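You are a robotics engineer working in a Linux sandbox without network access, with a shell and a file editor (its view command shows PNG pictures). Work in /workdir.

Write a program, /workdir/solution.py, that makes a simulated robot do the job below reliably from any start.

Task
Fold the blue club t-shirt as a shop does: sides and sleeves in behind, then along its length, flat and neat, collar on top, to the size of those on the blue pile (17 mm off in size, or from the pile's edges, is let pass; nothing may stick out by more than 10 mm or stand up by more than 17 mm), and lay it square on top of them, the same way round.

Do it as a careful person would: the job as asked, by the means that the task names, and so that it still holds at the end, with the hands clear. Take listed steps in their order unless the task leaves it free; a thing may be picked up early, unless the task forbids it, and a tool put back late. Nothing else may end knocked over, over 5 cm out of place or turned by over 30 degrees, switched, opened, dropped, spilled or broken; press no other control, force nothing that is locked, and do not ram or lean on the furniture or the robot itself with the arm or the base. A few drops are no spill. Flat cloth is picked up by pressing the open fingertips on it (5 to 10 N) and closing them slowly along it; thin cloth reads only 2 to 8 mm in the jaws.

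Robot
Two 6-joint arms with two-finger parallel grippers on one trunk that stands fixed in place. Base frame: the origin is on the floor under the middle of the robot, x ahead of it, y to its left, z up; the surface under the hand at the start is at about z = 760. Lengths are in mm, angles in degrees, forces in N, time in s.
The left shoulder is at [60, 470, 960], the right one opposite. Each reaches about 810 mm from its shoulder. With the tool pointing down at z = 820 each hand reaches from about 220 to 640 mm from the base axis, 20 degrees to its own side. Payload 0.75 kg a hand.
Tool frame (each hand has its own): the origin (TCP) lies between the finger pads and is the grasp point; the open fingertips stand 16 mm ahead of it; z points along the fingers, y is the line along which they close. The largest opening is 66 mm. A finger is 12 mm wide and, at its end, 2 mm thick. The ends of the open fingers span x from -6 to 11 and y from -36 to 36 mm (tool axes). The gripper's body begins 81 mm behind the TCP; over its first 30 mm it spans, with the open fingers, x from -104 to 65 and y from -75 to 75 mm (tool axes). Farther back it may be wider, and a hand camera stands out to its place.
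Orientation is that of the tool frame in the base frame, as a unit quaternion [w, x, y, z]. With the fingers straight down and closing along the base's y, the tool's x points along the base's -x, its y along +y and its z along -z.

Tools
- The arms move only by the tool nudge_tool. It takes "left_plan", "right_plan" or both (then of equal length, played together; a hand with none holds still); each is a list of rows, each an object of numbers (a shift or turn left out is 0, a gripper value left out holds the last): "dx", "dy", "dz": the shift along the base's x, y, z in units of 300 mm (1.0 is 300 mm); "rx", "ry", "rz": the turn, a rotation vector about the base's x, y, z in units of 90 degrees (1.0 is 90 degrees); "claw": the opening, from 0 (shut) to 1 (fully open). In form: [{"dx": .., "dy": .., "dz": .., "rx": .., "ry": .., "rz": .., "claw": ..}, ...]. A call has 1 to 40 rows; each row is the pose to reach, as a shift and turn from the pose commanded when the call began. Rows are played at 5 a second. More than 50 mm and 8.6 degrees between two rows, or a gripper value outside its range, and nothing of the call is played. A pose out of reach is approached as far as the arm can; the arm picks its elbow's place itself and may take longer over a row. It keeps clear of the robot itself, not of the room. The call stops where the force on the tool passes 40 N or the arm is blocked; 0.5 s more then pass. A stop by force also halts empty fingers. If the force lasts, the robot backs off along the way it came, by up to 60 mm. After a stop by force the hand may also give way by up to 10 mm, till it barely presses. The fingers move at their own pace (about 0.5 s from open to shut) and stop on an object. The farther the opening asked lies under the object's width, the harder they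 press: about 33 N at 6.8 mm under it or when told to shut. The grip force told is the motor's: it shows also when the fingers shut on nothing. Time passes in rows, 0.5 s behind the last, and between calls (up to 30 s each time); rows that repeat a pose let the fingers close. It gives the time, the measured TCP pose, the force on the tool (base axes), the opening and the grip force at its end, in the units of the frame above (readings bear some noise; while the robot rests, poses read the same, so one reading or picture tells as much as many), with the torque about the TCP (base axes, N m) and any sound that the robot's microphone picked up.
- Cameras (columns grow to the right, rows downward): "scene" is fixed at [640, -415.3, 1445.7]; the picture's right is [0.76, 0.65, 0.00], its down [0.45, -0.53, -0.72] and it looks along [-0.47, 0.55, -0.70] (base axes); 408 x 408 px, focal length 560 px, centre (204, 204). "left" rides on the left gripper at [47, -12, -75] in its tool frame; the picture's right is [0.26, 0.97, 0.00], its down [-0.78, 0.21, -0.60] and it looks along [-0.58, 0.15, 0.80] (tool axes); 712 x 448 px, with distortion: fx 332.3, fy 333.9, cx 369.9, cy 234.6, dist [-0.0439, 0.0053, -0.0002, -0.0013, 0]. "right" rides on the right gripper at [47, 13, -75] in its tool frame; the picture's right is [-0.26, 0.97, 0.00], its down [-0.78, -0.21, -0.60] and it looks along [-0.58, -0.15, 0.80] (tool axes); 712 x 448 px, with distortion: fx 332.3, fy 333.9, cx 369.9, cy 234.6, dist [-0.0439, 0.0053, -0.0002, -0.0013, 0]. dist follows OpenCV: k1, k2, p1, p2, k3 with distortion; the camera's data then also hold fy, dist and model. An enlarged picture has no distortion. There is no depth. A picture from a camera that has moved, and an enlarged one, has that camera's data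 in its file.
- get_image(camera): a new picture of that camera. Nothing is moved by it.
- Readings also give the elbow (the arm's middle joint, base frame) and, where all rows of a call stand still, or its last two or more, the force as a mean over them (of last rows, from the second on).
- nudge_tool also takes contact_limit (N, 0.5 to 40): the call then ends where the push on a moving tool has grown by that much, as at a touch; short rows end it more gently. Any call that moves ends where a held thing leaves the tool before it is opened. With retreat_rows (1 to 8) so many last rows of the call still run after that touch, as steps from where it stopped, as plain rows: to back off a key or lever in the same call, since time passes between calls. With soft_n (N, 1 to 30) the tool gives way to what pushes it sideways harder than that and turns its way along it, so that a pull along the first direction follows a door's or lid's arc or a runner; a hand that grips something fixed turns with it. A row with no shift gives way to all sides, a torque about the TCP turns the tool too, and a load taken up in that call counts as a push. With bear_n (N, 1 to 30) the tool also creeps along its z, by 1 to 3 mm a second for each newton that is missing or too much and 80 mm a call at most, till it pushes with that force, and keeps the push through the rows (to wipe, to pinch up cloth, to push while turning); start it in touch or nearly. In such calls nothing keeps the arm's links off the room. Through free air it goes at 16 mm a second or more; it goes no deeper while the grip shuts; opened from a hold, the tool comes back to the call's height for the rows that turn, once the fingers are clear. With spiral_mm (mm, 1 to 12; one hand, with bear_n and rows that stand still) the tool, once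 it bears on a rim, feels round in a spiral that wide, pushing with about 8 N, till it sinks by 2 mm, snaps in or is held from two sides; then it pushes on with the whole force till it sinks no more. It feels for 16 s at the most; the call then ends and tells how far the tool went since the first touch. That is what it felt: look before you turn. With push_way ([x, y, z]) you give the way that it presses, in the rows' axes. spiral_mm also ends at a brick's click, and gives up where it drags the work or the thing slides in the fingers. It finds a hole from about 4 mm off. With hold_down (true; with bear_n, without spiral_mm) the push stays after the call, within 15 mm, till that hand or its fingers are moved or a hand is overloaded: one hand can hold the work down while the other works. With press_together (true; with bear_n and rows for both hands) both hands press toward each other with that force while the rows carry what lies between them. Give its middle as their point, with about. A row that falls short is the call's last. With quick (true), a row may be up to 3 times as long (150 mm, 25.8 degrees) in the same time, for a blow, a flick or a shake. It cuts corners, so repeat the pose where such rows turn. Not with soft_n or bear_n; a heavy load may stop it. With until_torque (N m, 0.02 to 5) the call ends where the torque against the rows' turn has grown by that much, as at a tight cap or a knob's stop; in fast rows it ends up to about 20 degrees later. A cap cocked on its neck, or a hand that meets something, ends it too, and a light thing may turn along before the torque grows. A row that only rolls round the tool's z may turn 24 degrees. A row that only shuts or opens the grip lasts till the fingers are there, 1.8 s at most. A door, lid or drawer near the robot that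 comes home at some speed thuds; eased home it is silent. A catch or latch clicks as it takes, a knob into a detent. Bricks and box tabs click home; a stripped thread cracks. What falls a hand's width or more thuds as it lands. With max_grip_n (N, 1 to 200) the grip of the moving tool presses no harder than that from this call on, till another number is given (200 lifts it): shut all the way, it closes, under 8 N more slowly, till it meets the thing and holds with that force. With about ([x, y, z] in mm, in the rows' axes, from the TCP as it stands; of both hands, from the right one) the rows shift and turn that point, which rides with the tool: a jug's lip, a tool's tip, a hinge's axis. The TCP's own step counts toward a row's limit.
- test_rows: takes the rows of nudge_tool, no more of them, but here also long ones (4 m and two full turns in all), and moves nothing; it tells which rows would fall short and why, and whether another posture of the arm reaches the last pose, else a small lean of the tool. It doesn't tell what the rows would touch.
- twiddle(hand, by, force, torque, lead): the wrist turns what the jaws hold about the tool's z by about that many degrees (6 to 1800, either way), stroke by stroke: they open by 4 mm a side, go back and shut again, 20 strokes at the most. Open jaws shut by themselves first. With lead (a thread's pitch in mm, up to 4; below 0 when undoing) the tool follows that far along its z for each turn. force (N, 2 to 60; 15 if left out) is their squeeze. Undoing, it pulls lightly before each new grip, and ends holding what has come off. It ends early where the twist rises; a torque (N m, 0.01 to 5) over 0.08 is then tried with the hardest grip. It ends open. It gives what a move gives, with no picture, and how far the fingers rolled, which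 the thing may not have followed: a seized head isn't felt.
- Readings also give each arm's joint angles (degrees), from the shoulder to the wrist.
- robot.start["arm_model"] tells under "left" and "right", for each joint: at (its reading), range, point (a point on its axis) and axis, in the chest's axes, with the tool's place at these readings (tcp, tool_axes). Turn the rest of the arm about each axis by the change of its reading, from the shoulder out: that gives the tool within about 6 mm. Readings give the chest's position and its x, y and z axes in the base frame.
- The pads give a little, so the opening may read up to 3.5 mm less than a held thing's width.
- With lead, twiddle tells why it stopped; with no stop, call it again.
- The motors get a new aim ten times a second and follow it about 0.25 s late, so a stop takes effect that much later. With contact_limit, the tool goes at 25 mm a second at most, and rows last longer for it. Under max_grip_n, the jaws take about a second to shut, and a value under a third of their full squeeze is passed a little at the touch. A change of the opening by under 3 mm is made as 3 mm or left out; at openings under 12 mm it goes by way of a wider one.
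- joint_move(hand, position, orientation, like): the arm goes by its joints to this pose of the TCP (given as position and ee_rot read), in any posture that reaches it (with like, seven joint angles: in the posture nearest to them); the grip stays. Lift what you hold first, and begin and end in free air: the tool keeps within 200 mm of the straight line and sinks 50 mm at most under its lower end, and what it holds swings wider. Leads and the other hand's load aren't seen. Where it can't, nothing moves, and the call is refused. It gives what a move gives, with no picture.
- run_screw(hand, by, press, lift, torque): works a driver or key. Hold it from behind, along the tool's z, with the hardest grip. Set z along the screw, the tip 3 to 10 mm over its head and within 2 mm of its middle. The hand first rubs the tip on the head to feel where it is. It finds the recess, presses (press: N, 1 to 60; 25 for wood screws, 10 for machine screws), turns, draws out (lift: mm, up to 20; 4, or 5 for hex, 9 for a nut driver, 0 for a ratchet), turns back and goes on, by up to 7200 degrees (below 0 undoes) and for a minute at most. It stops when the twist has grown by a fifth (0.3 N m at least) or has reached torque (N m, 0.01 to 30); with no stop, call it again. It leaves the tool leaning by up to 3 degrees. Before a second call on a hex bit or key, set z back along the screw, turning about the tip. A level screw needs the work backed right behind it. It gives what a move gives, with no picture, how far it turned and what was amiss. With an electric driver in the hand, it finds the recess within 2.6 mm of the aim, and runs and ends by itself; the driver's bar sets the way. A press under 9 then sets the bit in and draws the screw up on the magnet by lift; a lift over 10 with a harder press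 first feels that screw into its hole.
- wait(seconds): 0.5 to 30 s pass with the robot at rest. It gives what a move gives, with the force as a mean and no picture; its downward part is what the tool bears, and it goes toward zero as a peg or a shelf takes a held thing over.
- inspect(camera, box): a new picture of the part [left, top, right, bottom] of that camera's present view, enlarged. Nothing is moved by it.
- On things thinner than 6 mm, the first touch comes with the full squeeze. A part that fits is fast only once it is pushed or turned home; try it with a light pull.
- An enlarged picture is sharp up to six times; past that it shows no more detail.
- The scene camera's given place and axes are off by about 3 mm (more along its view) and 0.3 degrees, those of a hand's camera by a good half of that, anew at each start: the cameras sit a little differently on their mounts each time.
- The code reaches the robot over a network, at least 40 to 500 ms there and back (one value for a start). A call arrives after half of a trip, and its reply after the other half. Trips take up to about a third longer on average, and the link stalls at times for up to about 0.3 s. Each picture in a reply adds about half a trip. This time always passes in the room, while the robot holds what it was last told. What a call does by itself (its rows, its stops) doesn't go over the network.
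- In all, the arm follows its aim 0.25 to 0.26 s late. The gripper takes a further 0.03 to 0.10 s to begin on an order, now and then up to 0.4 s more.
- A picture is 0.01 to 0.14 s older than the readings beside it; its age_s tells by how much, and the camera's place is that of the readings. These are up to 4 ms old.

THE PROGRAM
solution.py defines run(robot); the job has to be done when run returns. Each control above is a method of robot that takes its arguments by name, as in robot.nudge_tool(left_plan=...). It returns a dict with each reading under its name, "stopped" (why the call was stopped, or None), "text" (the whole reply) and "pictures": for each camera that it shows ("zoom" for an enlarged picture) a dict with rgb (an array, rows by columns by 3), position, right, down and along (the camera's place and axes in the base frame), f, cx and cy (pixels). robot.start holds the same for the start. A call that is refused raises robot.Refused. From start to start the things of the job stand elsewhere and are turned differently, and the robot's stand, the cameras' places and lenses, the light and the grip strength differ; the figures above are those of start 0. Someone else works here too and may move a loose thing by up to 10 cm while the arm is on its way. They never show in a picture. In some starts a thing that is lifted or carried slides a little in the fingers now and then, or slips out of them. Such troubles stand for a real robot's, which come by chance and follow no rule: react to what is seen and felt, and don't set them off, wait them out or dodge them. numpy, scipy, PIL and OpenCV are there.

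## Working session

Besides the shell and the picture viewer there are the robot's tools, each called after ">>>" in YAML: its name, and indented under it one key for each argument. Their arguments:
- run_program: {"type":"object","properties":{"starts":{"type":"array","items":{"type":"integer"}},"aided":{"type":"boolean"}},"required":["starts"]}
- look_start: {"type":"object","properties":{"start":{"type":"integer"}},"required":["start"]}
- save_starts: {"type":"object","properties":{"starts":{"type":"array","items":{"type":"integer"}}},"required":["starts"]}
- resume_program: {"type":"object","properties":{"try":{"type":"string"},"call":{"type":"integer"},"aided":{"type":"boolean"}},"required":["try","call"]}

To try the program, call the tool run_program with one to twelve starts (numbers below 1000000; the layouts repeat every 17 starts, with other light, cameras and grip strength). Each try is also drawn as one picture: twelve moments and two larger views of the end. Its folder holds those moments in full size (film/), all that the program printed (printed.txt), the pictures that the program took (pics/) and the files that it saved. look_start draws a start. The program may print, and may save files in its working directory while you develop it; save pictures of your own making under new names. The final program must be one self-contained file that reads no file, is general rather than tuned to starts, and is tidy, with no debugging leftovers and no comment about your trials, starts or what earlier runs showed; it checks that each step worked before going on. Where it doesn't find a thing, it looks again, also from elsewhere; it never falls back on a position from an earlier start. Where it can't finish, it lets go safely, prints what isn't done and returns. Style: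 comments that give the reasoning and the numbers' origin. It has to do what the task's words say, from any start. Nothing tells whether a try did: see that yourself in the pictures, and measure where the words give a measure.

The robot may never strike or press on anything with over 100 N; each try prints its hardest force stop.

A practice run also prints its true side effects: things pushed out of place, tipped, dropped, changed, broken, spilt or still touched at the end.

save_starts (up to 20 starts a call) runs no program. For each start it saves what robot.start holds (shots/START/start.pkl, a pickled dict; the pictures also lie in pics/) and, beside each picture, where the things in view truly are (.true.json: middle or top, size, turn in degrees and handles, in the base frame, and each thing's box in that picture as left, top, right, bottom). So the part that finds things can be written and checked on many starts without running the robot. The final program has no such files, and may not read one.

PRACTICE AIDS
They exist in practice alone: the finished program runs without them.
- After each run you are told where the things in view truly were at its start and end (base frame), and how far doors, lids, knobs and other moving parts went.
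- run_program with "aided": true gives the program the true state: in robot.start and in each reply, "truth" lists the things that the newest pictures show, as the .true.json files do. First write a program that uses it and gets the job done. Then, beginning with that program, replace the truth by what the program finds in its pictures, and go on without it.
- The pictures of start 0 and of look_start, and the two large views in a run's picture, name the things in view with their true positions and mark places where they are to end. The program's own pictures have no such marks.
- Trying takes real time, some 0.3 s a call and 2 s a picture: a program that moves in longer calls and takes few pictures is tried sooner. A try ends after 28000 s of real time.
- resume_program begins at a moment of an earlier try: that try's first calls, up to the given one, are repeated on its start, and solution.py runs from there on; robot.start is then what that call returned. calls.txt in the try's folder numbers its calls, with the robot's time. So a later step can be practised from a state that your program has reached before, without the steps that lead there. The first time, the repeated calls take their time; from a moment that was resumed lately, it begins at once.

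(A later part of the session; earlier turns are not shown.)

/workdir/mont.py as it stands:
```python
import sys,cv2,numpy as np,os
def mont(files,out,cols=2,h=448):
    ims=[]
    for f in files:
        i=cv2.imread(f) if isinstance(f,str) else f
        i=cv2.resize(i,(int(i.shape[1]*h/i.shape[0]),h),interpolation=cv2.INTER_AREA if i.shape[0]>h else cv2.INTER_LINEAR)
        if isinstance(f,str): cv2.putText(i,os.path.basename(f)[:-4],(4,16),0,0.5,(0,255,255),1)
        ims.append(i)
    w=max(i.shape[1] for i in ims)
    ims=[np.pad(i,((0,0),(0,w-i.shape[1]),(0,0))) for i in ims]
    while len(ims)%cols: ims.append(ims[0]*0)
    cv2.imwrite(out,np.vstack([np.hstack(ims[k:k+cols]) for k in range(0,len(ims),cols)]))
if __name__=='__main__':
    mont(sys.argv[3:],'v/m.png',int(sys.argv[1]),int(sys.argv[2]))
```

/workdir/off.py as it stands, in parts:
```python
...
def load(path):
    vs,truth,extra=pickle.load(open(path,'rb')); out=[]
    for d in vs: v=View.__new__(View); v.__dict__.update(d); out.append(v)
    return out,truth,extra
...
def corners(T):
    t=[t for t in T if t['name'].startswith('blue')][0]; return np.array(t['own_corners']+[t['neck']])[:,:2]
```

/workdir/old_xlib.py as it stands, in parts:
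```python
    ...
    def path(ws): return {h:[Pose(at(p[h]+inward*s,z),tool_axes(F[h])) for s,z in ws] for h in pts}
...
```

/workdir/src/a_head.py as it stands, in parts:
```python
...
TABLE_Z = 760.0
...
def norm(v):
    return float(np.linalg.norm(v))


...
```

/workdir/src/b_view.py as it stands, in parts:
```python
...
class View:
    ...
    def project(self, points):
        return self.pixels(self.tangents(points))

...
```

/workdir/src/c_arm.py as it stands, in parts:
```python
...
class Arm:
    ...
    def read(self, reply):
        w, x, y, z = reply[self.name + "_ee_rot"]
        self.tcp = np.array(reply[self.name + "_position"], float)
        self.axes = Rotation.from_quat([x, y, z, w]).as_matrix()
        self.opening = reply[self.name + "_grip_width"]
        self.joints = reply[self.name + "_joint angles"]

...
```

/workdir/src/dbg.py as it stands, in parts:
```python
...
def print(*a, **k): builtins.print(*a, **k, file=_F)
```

View /workdir/v/m.png

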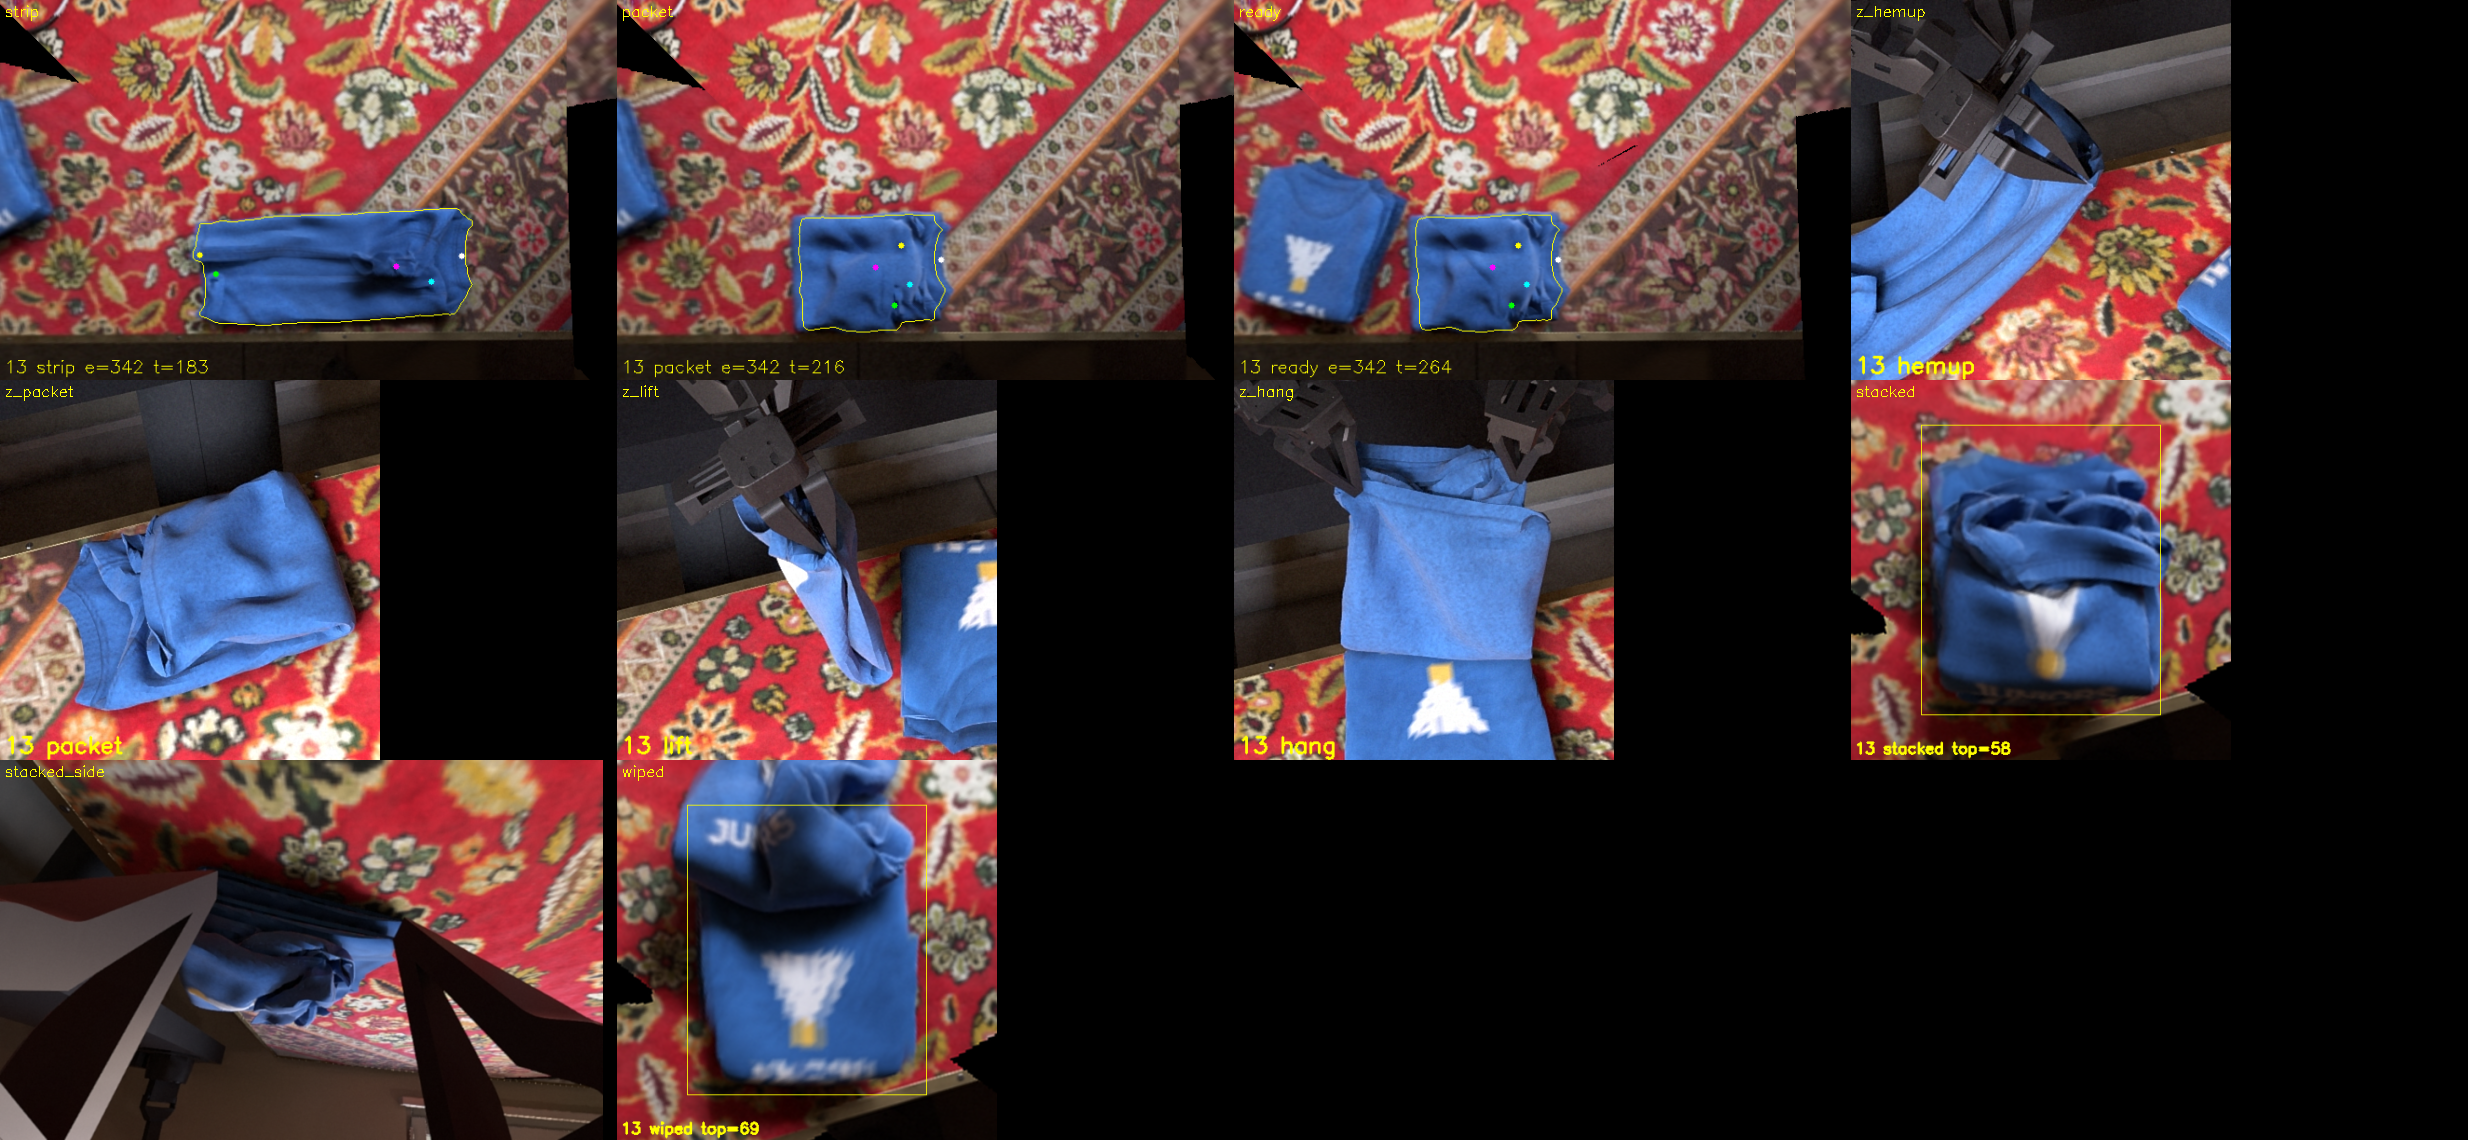

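```bash
cd /workdir && for k in 2 3 5 12 13 16; do echo "== $k"; grep -h "variant\|DBG strip\|DBG hem\|DBG packet\|DBG flip\|^packet truth\|^strip truth\|DBG pile\|DBG pushed" runs/030_start$k/log.txt | cut -c1-330; done; python3 mont.py 4 380 runs/030_start12/{strip,packet,z_strip,z_packet,z_lift,z_hang,stacked,stacked_side}.png
```

```text
== 2
DBG pile score 0.82
variant 64 25 32 38
strip truth [[378.0, -5.0, 768.0], [451.0, 5.0, 775.0], [338.0, -310.0, 790.0], [418.0, -355.0, 777.0], [413.0, -413.0, 762.0]] top 792.0 open 0.5
DBG strip [390.9   2.5] 269 widths [178, 180, 174, 174, 176] hem [-3.0, 2.5, 8.0] collar [-14.0, -5.0, -7.5]
DBG hem hold [20.4  6.8] [-65.7  67.2] laid [394.9 228.9] 268.9992843531107
packet truth [[387.0, -185.0, 762.0], [445.0, -192.0, 769.0], [305.0, -51.0, 784.0], [388.0, -106.0, 771.0], [373.0, -164.0, 762.0]] top 803.0 open 0.28
DBG packet [372.  -71.7] -87 width 194 fold [ 98.   98.5  99.   99.5 101.5 100.5 102.5 101.  101.5 103.5 102.5 103.  102. ] collar [109.5 112.5 108.5 109.  109.5 110.  110.  108.  103.5 101.5 101.5 106.  120. ]
DBG pile score 0.66
DBG pile [503.2 416.7  25.7] [(array([506., 416.]), 25.0, 0, 791.0), (array([513., 422.]), 22.0, 0, 770.0)]
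== 3
DBG pile score 0.75
variant 42 45 52 46
strip truth [[388.0, 1.0, 768.0], [441.0, 7.0, 776.0], [398.0, -304.0, 789.0], [389.0, -358.0, 767.0], [438.0, -406.0, 762.0]] top 803.0 open 0.47
DBG strip [392.5   5.6] 274 widths [162, 168, 177, 170, 164] hem [-6.5, -0.5, -1.0] collar [-21.5, -13.5, 5.5]
DBG hem hold [22.  14.1] [-66.5  68.7] laid [377.1 227.5] 273.9649153675805
packet truth [[415.0, -154.0, 772.0], [470.0, -155.0, 785.0], [348.0, -68.0, 788.0], [347.0, -111.0, 765.0], [394.0, -162.0, 762.0]] top 805.0 open 0.27
DBG packet [385.2 -64.7] -83 width 190 fold [ 96.5 100.5 103.5 102.5 101.  100.5 100.5 102.5 101.  102.5 102.  101.5 101.5] collar [ 96.  104.5 110.5 105.5  97.5  90.   92.5 102.5 101.  104.5 110.5 110.5 112.5]
DBG pile score 0.69
DBG pile [446.6 414.2  -1.3] [(array([452., 416.]), -2.0, 0, 791.0), (array([462., 417.]), -4.0, 0, 770.0)]
DBG pushed 270.0 230.0 0.0 [441.3 184.3  -1.3]
DBG pile score 0.72
DBG pile [472.3 205.8   7.1] [(array([477., 205.]), 7.0, 0, 791.0), (array([485., 232.]), 2.0, 0, 770.0)]
DBG pushed 270.0 50.0 -9.0 [474.5 155.9  -1.9]
DBG pile score 0.52
== 5
DBG pile score 0.62
variant 64 25 34 44
strip truth [[345.0, 9.0, 768.0], [441.0, -7.0, 771.0], [341.0, -314.0, 792.0], [390.0, -356.0, 768.0], [405.0, -407.0, 762.0]] top 795.0 open 0.5
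DBG strip [390.1  10. ] 269 widths [170, 175, 169, 174, 176] hem [7.5, 4.0, -0.5] collar [-4.5, -7.0, -3.0]
DBG hem hold [ 5.7 18.1] [-67.2  70.4] laid [392.6 229. ] 269.3314451511175
packet truth [[355.0, -153.0, 784.0], [450.0, -185.0, 773.0], [345.0, -98.0, 774.0], [400.0, -133.0, 766.0], [411.0, -187.0, 762.0]] top 802.0 open 0.26
DBG packet [394.2 -73. ] -93 width 180 fold [100.5 101.5 102.5 103.5 103.  102.5 102.  100.  101.5 101.  101.5 101.5 102.5] collar [105.5 108.5 112.  110.5 105.  102.  100.   99.5  99.  100.  103.  105.5 110. ]
DBG pile score 0.52
== 12
DBG pile score 0.73
variant 64 25 32 38
strip truth [[393.0, -9.0, 773.0], [485.0, 0.0, 775.0], [370.0, -319.0, 795.0], [410.0, -340.0, 765.0], [419.0, -416.0, 762.0]] top 797.0 open 0.5
DBG strip [407.3   0.8] 270 widths [176, 175, 174, 175, 170] hem [4.5, 5.5, 8.5] collar [-18.5, -8.5, -2.5]
DBG hem hold [17.3  6.7] [-63.9  74.8] laid [407. 229.] 270.07433432465814
packet truth [[395.0, -155.0, 763.0], [481.0, -198.0, 763.0], [345.0, -66.0, 783.0], [396.0, -90.0, 765.0], [401.0, -167.0, 762.0]] top 800.0 open 0.26
DBG packet [398.3 -75.3] -89 width 187 fold [102.  101.5 100.5 102.5 102.5 102.5 103.  103.  101.5 102.  102.  102.  102.5] collar [ 99.5  91.   88.   86.5  91.5  94.5  90.   92.  105.5 102.5 100.  101.5 112. ]
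DBG pile score 0.72
DBG pile [486.  257.6  19. ] [(array([488., 257.]), 18.0, 0, 791.0), (array([497., 267.]), 16.0, 0, 770.0)]
DBG pushed 180.0 50.0 -9.0 [437.6 245.1  10. ]
DBG pile score 0.68
DBG pile [421.7 233.8  11.7] [(array([422., 232.]), 12.0, 0, 791.0), (array([433., 245.]), 9.0, 0, 770.0)]
DBG pushed 270.0 60.0 -3.5999999999999996 [432.  174.7   8.1]
DBG pile score 0.7
DBG pile [432.  180.6   8. ] [(array([434., 180.]), 8.0, 0, 791.0), (array([446., 191.]), 6.0, 0, 770.0)]
DBG packet [398.5 -75.2] -89 width 187 fold [102.  101.   99.5 102.5 102.5 102.5 102.5 103.  101.5 101.5 101.5 102.  103.5] collar [ 99.   91.   88.5  87.   91.5  91.5  90.5  92.  102.  108.5 108.5 113.  113.5]
DBG flip hold [183.9 180. ] [-69.3  76.5] length 215.46153846153845 free 166.9658766365803
== 13
DBG pile score 0.8
variant 52 45 52 46
strip truth [[438.0, -12.0, 767.0], [468.0, 14.0, 785.0], [450.0, -297.0, 786.0], [426.0, -352.0, 767.0], [466.0, -401.0, 762.0]] top 817.0 open 0.48
DBG strip [443.2   6.3] 273 widths [160, 172, 170, 170, 168] hem [11.5, 1.5, 4.5] collar [-8.5, -10.0, 3.0]
DBG hem hold [7.4 7.3] [-64.2  71.8] laid [431.3 228.1] 273.0607547783221
packet truth [[389.0, -110.0, 772.0], [483.0, -120.0, 781.0], [448.0, -80.0, 788.0], [421.0, -133.0, 766.0], [461.0, -183.0, 762.0]] top 811.0 open 0.28
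DBG packet [438.4 -63.7] -88 width 178 fold [103.  103.  105.  104.  103.  103.  102.  103.  105.5 104.  101.5 102.  102. ] collar [109.  116.  120.5 125.  120.  115.  112.5 111.  110.  110.5 112.  115.5 119. ]
DBG pile score 0.59
DBG pile [590.2 356.2  27.1] [(array([594., 359.]), 26.0, 0, 791.0), (array([601., 364.]), 23.0, 0, 770.0)]
DBG pushed 180.0 90.0 -16.2 [505.1 326.9  10.9]
DBG pile score 0.74
DBG pile [486.3 304.6  17.3] [(array([484., 306.]), 16.0, 0, 791.0), (array([498., 319.]), 14.0, 0, 770.0)]
DBG pushed 270.0 130.0 -31.2 [490.3 174.6 -13.9]
DBG pile score 0.63
DBG pile [486.  171.5 -15. ] [(array([486., 174.]), -16.0, 0, 791.0), (array([500., 172.]), -18.0, 0, 770.0)]
DBG packet [438.7 -63.1] -88 width 178 fold [104.  102.5 104.5 105.  103.5 102.5 101.  103.  105.  103.5 101.  101.5 101.5] collar [109.5 117.  121.  125.5 120.  114.  111.5 110.  110.5 111.  112.5 116.  119.5]
DBG flip hold [178.7 172.4] [-61.5  71.9] length 228.46153846153845 free 156.57418380332632
== 16
DBG pile score 0.76
variant 42 25 32 38
strip truth [[374.0, 6.0, 767.0], [472.0, 12.0, 773.0], [351.0, -297.0, 783.0], [385.0, -364.0, 766.0], [425.0, -409.0, 762.0]] top 795.0 open 0.51
DBG strip [397.8  13.2] 271 widths [183, 184, 174, 169, 166] hem [-6.5, -0.5, 2.0] collar [-3.5, -3.5, 0.5]
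DBG hem hold [21.5 10.7] [-64.8  74.1] laid [392.3 228.8] 271.43808385203465
packet truth [[397.0, -192.0, 771.0], [483.0, -181.0, 779.0], [328.0, -53.0, 777.0], [354.0, -127.0, 766.0], [390.0, -178.0, 762.0]] top 806.0 open 0.28
DBG packet [393.5 -76.4] -81 width 196 fold [ 95.5  96.5  99.  100.5 102.  102.  102.  100.5 102.  102.  102.  102.  102. ] collar [105.5 107.  110.  109.5 108.5  88.5  88.5 108.5 102.5  99.5  94.5  90.   93. ]
DBG pile score 0.41
```

View /workdir/v/m.png

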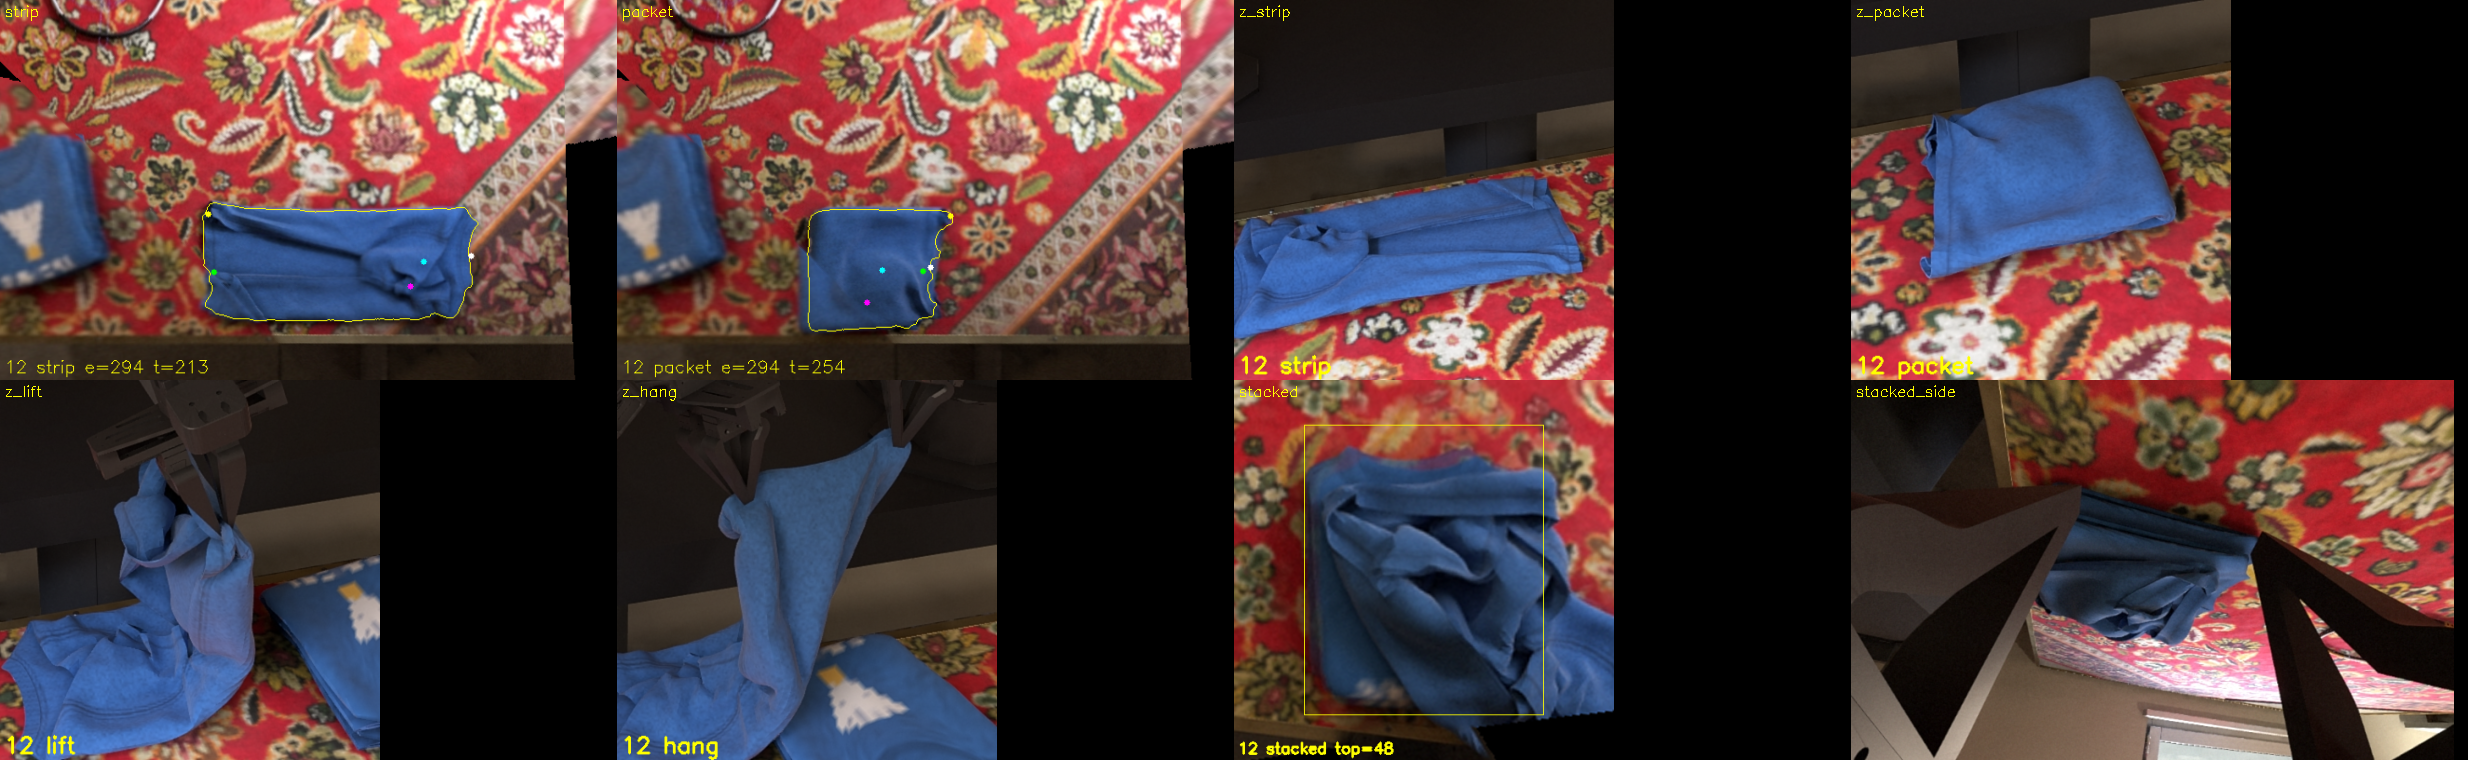

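```bash
cd /workdir && for k in 2 3 13; do echo "== $k"; sed -n '/DBG packet/,$p' runs/030_start$k/log.txt | cut -c1-260 | head -32; done; python3 - <<'E'
import json,glob
for f in sorted(glob.glob('shots/*/pics/*scene.true.json'))[:1]:
    for t in json.load(open(f)) if isinstance(json.load(open(f)),list) else json.load(open(f)).values(): print(t)
E
```

```text
== 2
DBG packet [372.  -71.7] -87 width 194 fold [ 98.   98.5  99.   99.5 101.5 100.5 102.5 101.  101.5 103.5 102.5 103.  102. ] collar [109.5 112.5 108.5 109.  109.5 110.  110.  108.  103.5 101.5 101.5 106.  120. ]
   #124 t=285.2 real=3 n=11  l:[480.6, 420.2, 1111.3] w=66.0 F=[-11.1, 2.1, -7.2] 
   #126 t=288.9 real=3 n=10  l:[509.9, 438.9, 1110.6] w=66.0 F=[-13.2, 1.2, -8.9] 
DBG pile score 0.66
DBG pile [503.2 416.7  25.7] [(array([506., 416.]), 25.0, 0, 791.0), (array([513., 422.]), 22.0, 0, 770.0)]
   #128 t=294.2 real=3 n=11  l:[434.0, 532.3, 799.5] w=66.0 F=[1.8, 0.8, 3.0] 
   #129 t=295.4 real=1 n=2  l:[435.6, 538.0, 781.5] w=66.0 F=[-7.2, -4.0, 2.4] 
   #130 t=303.0 real=11 n=33  l:[558.2, 300.4, 798.9] w=65.5 F=[-6.8, 10.4, 10.4] 
TROUBLE a move has failed: the left arm fell short
   #131 t=304.1 real=2 n=1  l:[557.1, 291.3, 798.7] w=39.9 F=[2.0, 6.6, 10.5] r:[331.7, -436.8, 1232.7] w=39.8 F=[-0.1, 0.6, -3.8] 
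   #132 t=305.7 real=2 n=4  l:[541.5, 256.4, 871.5] w=40.1 F=[-2.2, 1.4, -5.3] r:[329.1, -430.7, 1327.8] w=39.8 F=[-5.9, -3.3, -13.2] 
== 3
DBG packet [385.2 -64.7] -83 width 190 fold [ 96.5 100.5 103.5 102.5 101.  100.5 100.5 102.5 101.  102.5 102.  101.5 101.5] collar [ 96.  104.5 110.5 105.5  97.5  90.   92.5 102.5 101.  104.5 110.5 110.5 112.5]
   #100 t=219.2 real=3 n=10  l:[428.7, 412.8, 1111.5] w=65.9 F=[-10.4, 0.9, -5.4] 
   #102 t=222.5 real=2 n=10  l:[456.8, 439.4, 1107.6] w=65.9 F=[-10.3, 0.0, -6.4] 
DBG pile score 0.69
DBG pile [446.6 414.2  -1.3] [(array([452., 416.]), -2.0, 0, 791.0), (array([462., 417.]), -4.0, 0, 770.0)]
   #104 t=227.3 real=3 n=10  l:[441.5, 547.9, 798.8] w=65.9 F=[2.4, -0.8, 3.7] 
   #105 t=228.3 real=1 n=2  l:[450.4, 550.4, 786.8] w=65.9 F=[-7.6, -2.8, 2.8] 
   #106 t=234.6 real=10 n=28  l:[456.8, 308.6, 801.4] w=65.9 F=[-7.9, 16.4, 21.1] 
   #107 t=236.0 real=2 n=4  l:[441.9, 312.5, 887.5] w=65.9 F=[0.2, -0.3, -5.0] 
DBG pushed 270.0 230.0 0.0 [441.3 184.3  -1.3]
   #108 t=239.2 real=2 n=13  l:[426.8, 178.6, 1104.4] w=65.9 F=[-11.2, 10.1, -7.8] 
   #110 t=242.4 real=2 n=9  l:[453.7, 208.0, 1103.8] w=65.9 F=[-1.7, 0.6, -6.0] 
DBG pile score 0.72
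DBG pile [472.3 205.8   7.1] [(array([477., 205.]), 7.0, 0, 791.0), (array([485., 232.]), 2.0, 0, 770.0)]
   #112 t=247.2 real=3 n=10  l:[447.7, 342.3, 797.3] w=65.9 F=[2.0, -1.2, 4.4] 
   #113 t=248.2 real=1 n=2  l:[451.3, 341.5, 782.6] w=65.9 F=[-7.8, 1.1, 3.4] 
   #114 t=250.8 real=6 n=10  l:[476.4, 253.7, 787.3] w=65.9 F=[-9.6, 5.7, 3.1] 
   #115 t=252.3 real=4 n=4  l:[477.8, 289.7, 886.1] w=65.9 F=[0.0, 0.1, -4.1] 
DBG pushed 270.0 50.0 -9.0 [474.5 155.9  -1.9]
   #116 t=255.5 real=3 n=13  l:[459.7, 156.2, 1104.7] w=65.9 F=[-12.9, 10.7, -9.5] 
   #118 t=258.9 real=2 n=9  l:[485.3, 184.8, 1104.1] w=65.9 F=[-7.8, 5.1, -8.0] 
DBG pile score 0.52
TROUBLE the pile is not in view
   #120 t=261.8 real=2 n=1  l:[486.1, 183.7, 1105.0] w=40.0 F=[1.8, -1.2, 0.3] r:[385.6, -440.3, 1225.9] w=39.6 F=[0.8, 0.8, 0.9] 
   #121 t=263.1 real=1 n=3  l:[484.5, 178.7, 1190.6] w=40.0 F=[-0.7, -0.9, -5.8] r:[385.8, -438.5, 1318.0] w=39.6 F=[-5.6, -2.4, -9.6] 
   #122 t=264.3 real=1 n=3  l:[421.0, 172.2, 1188.4] w=65.7 F=[14.1, -9.6, 10.2] r:[388.3, -438.6, 1213.1] w=65.7 F=[4.9, 2.1, 5.7] 
trouble truth [[415.0, -154.0, 772.0], [470.0, -155.0, 785.0], [348.0, -68.0, 788.0], [347.0, -111.0, 765.0], [394.0, -162.0, 762.0]] top 805.0 open 0.27
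state trouble after call 124
== 13
DBG packet [438.4 -63.7] -88 width 178 fold [103.  103.  105.  104.  103.  103.  102.  103.  105.5 104.  101.5 102.  102. ] collar [109.  116.  120.5 125.  120.  115.  112.5 111.  110.  110.5 112.  115.5 119. ]
   #100 t=221.6 real=2 n=9  l:[566.3, 360.2, 1103.5] w=65.9 F=[-13.2, 3.7, -8.0] 
   #102 t=224.8 real=1 n=9  l:[594.9, 378.8, 1108.5] w=65.9 F=[-15.4, 4.0, -8.5] 
DBG pile score 0.59
DBG pile [590.2 356.2  27.1] [(array([594., 359.]), 26.0, 0, 791.0), (array([601., 364.]), 23.0, 0, 770.0)]
   #104 t=230.9 real=3 n=15  l:[709.5, 425.8, 785.6] w=65.9 F=[-12.8, 1.4, 1.9] 
   #105 t=231.9 real=1 n=2  l:[720.4, 424.7, 783.3] w=65.9 F=[-18.7, 1.6, 5.1] 
   #106 t=235.4 real=4 n=14  l:[612.1, 354.3, 783.1] w=65.9 F=[17.5, -1.7, -1.7] 
   #107 t=236.8 real=1 n=4  l:[653.5, 356.6, 878.5] w=65.9 F=[0.6, -0.7, -3.9] 
DBG pushed 180.0 90.0 -16.2 [505.1 326.9  10.9]
   #108 t=239.0 real=1 n=7  l:[493.7, 326.8, 1108.0] w=65.9 F=[-0.8, -0.2, -4.4] 
   #110 t=242.0 real=1 n=8  l:[516.3, 350.4, 1113.8] w=65.9 F=[10.4, -4.2, 7.1] 
DBG pile score 0.74
DBG pile [486.3 304.6  17.3] [(array([484., 306.]), 16.0, 0, 791.0), (array([498., 319.]), 14.0, 0, 770.0)]
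   #112 t=246.8 real=2 n=10  l:[433.6, 431.0, 793.0] w=65.9 F=[1.4, -0.9, 2.8] 
   #113 t=247.8 real=1 n=2  l:[438.7, 435.3, 781.7] w=65.9 F=[-6.7, -1.3, 1.6] 
   #114 t=252.1 real=5 n=18  l:[508.8, 271.3, 782.0] w=65.9 F=[-9.9, 5.5, 2.6] 
   #115 t=253.6 real=1 n=4  l:[518.7, 307.7, 879.7] w=65.9 F=[1.8, -0.2, -5.0] 
DBG pushed 270.0 130.0 -31.2 [490.3 174.6 -13.9]
   #116 t=257.0 real=2 n=14  l:[477.6, 177.0, 1105.0] w=65.9 F=[-11.0, 8.7, -6.7] 
   #118 t=260.3 real=2 n=9  l:[502.1, 203.2, 1108.0] w=65.9 F=[-12.8, 10.5, -9.3] 
DBG pile score 0.63
DBG pile [486.  171.5 -15. ] [(array([486., 174.]), -16.0, 0, 791.0), (array([500., 172.]), -18.0, 0, 770.0)]
   #120 t=263.5 real=2 n=3  l:[474.0, 172.4, 1180.0] w=65.9 F=[5.5, -3.3, 1.7] r:[430.0, -432.8, 1215.6] w=64.1 F=[12.0, 1.9, 10.8] 
ready truth [[389.0, -110.0, 772.0], [483.0, -120.0, 781.0], [448.0, -80.0, 788.0], [421.0, -133.0, 766.0], [461.0, -183.0, 762.0]] top 811.0 open 0.28
state ready after call 122
DBG packet [438.7 -63.1] -88 width 178 fold [104.  102.5 104.5 105.  103.5 102.5 101.  103.  105.  103.5 101.  101.5 101.5] collar [109.5 117.  121.  125.5 120.  114.  111.5 110.  110.5 111.  112.5 116.  119.5]
   #123 t=270.8 real=5 n=15  l:[356.0, -136.2, 850.2] w=65.9 F=[-4.0, 17.1, 2.9] r:[503.1, -136.1, 853.4] w=64.1 F=[-11.9, -9.6, 0.2] 
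   #126 t=273.5 real=4 n=2  l:[358.7, -137.4, 806.8] w=46.1 F=[0.5, -0.4, 3.3] r:[508.8, -139.2, 805.2] w=46.1 F=[-5.1, -3.2, 2.0] 
   #127 t=274.6 real=7 n=2  l:[358.6, -137.4, 795.2] w=46.1 F=[-4.6, 14.5, 4.8] r:[505.6, -136.7, 795.9] w=46.1 F=[-11.3, -8.3, 2.0] 
   #128 t=275.6 real=9 n=2  l:[361.6, -142.3, 790.5] w=46.1 F=[-5.6, 14.8, 10.1] r:[508.8, -133.6, 784.3] w=46.1 F=[-13.0, -8.9, 5.9] 
   #129 t=281.2 real=62 n=1  l:[365.5, -142.4, 789.9] w=5.8 F=[-2.9, 10.0, 6.7] r:[513.4, -132.8, 783.7] w=3.6 F=[0.4, 0.0, 4.1] 
0.0
[{'name': 'blue club t-shirt', 'centre': [469.0, 9.0, 782.0], 'corners': [[367.0, -36.0, 771.0], [539.0, -99.0, 765.0], [576.0, 40.0, 775.0], [453.0, 103.0, 777.0]], 'top_z': 825.0, 'own_corners': [[516.0, 38.0, 763.0], [466.0, 3.0, 762.0], [429.0, 66.0, 761.0], [527.0, -99.0, 762.0]], 'lies_open': 0.22, 'neck': [428.0, -32.0, 762.0], 'box': [231, 269, 391, 408]}, {'name': 'folded club t-shirt', 'centre': [572.0, 216.0, 791.0], 'size': [189.0, 229.0, 21.0], 'yaw': -89.0, 'tilt': 0, 'foot_top_z': [781.0, 802.0], 'box': [356, 215, 408, 307]}, {'name': 'folded club t-shirt', 'centre': [582.0, 219.0, 770.0], 'size': [189.0, 229.0, 21.0], 'yaw': -92.0, 'tilt': 0, 'foot_top_z': [758.0, 782.0], 'box': [358, 279, 408, 313]}]
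```

```bash
cd /workdir && cat > t14.py <<'E'
exec(open('off.py').read())
ims=[]
for k in (2,3,12,13):
    V,T,e=load(f'runs/030_start{k}/hemmid.views'); print(k,[v.located for v in V],corners(T)[-1],e)
    for v in V: ims.append(np.ascontiguousarray(v.rgb[...,::-1]))
mont(ims,'v/m.png',4,300)
E
python3 t14.py
```

```text
2 [True, True] [ 373. -164.] {'laid': (array([394.9, 228.9]), 268.9992843531107), 'edge': 241.5}
3 [True, True] [ 393. -161.] {'laid': (array([377.1, 227.5]), 273.9649153675805), 'edge': 289.5}
12 [True, True] [ 402. -167.] {'laid': (array([407., 229.]), 270.07433432465814), 'edge': 294.0}
13 [True, True] [ 461. -183.] {'laid': (array([431.3, 228.1]), 273.0607547783221), 'edge': 342.0}
```

View /workdir/v/m.png

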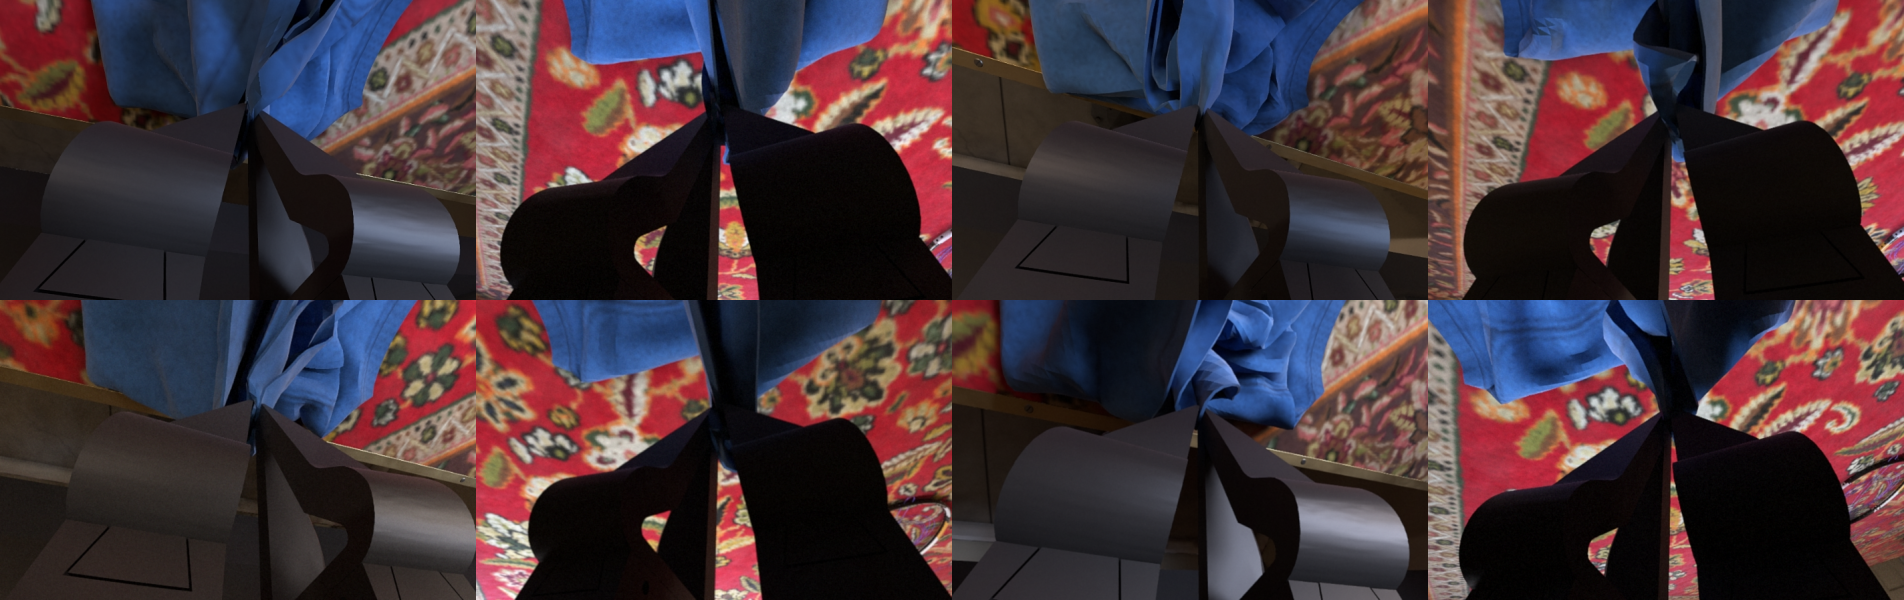

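```bash
cd /workdir && python3 mont.py 6 330 $(for n in z_over z_near z_strip; do for k in 2 3 5 12 13 16; do echo runs/030_start$k/$n.png; done; done)
```

```text
(no output)
```

View /workdir/v/m.png

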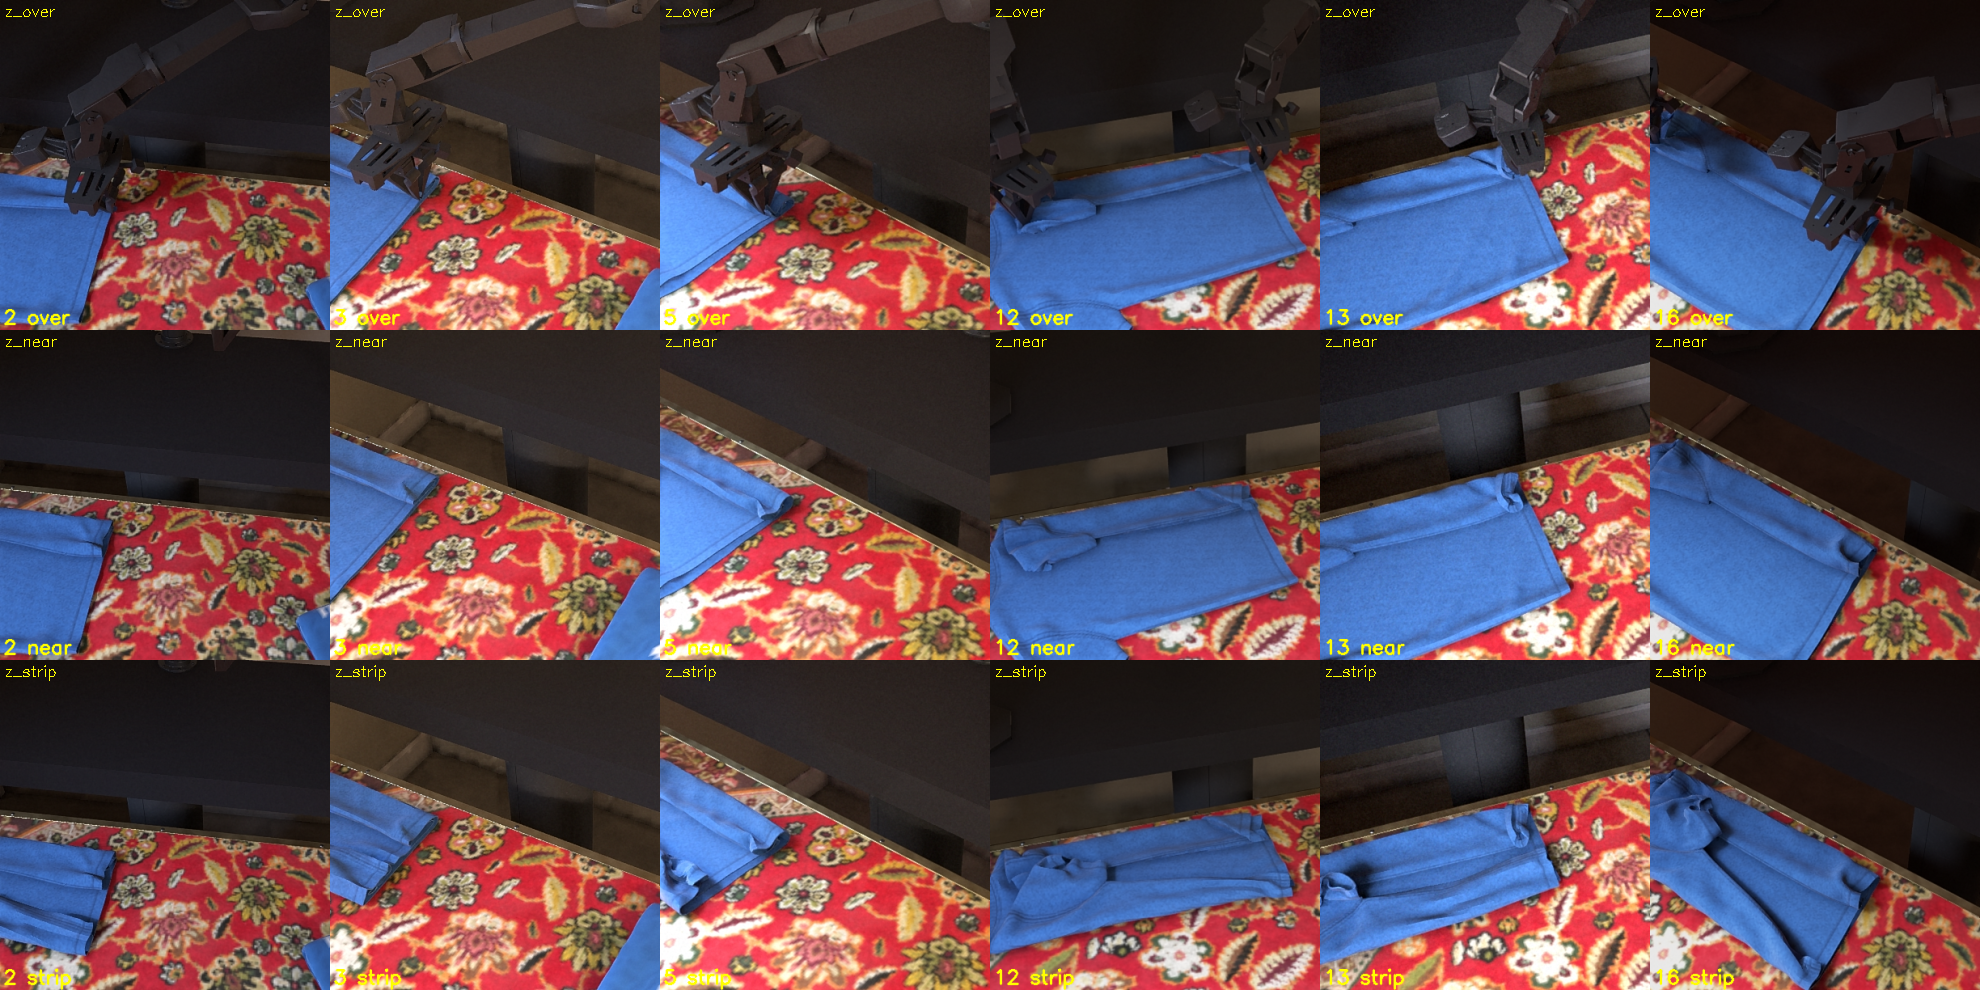

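```bash
cd /workdir && cat > crop.py <<'E'
# crop.py NAME RUN x0 x1 y0 y1 scale starts... : fine top views, brightened
exec(open('off.py').read())
def fine(V,x0,x1,y0,y1,k=2.0,h=10):
    X,Y=np.meshgrid(np.arange(x1,x0,-1/k),np.arange(y1,y0,-1/k),indexing='ij'); P=np.dstack([X,Y,X*0+TABLE_Z+h]).astype(np.float32)
    tot=0; W=0
    for v in V:
        uv=np.ascontiguousarray(v.project(P),np.float32); c=cv2.remap(v.rgb,uv,None,cv2.INTER_CUBIC); s=cv2.remap(v.clear*255,uv,None,cv2.INTER_LINEAR)>250
        w=s/np.linalg.norm(P-v.place,axis=2)**40*1e100; tot=tot+c*w[...,None]; W=W+w
    im=tot/(W[...,None]+1e-300); b=im[...,2]>1.5*im[...,0]
    g=190/np.percentile(im[...,2][b],90) if b.sum()>100 else 1
    return np.ascontiguousarray(np.clip(im*g,0,255).astype(np.uint8)[...,::-1])
if __name__=='__main__':
    name,run=sys.argv[1:3]; dx0,dx1,y0,y1,k,cols=map(float,sys.argv[3:9]); ims=[]
    for s in sys.argv[9:]:
        fs=sorted(glob.glob(f'runs/{run}_start{s}/{name}.views'))
        if not fs: continue
        V,T,e=load(fs[-1]); x1=e['edge']+dx1; im=fine(V,e['edge']+dx0,x1,y0,y1,k)
        if T:
          for j,p in enumerate(corners(T)): cv2.circle(im,(int((y1-p[1])*k),int((x1-p[0])*k)),4,[(0,255,0),(0,255,255),(255,0,255),(255,255,0),(255,255,255)][j],-1)
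        cv2.putText(im,f'{s} {os.path.basename(fs[-1])[:-6]}',(4,18),0,0.6,(0,255,255),2); ims.append(im)
    mont(ims,'v/m.png',int(cols),ims[0].shape[0])
E
python3 crop.py strip 030 0 260 -450 50 1.6 2 2 3 5 12 13 16
```

```text
(no output)
```

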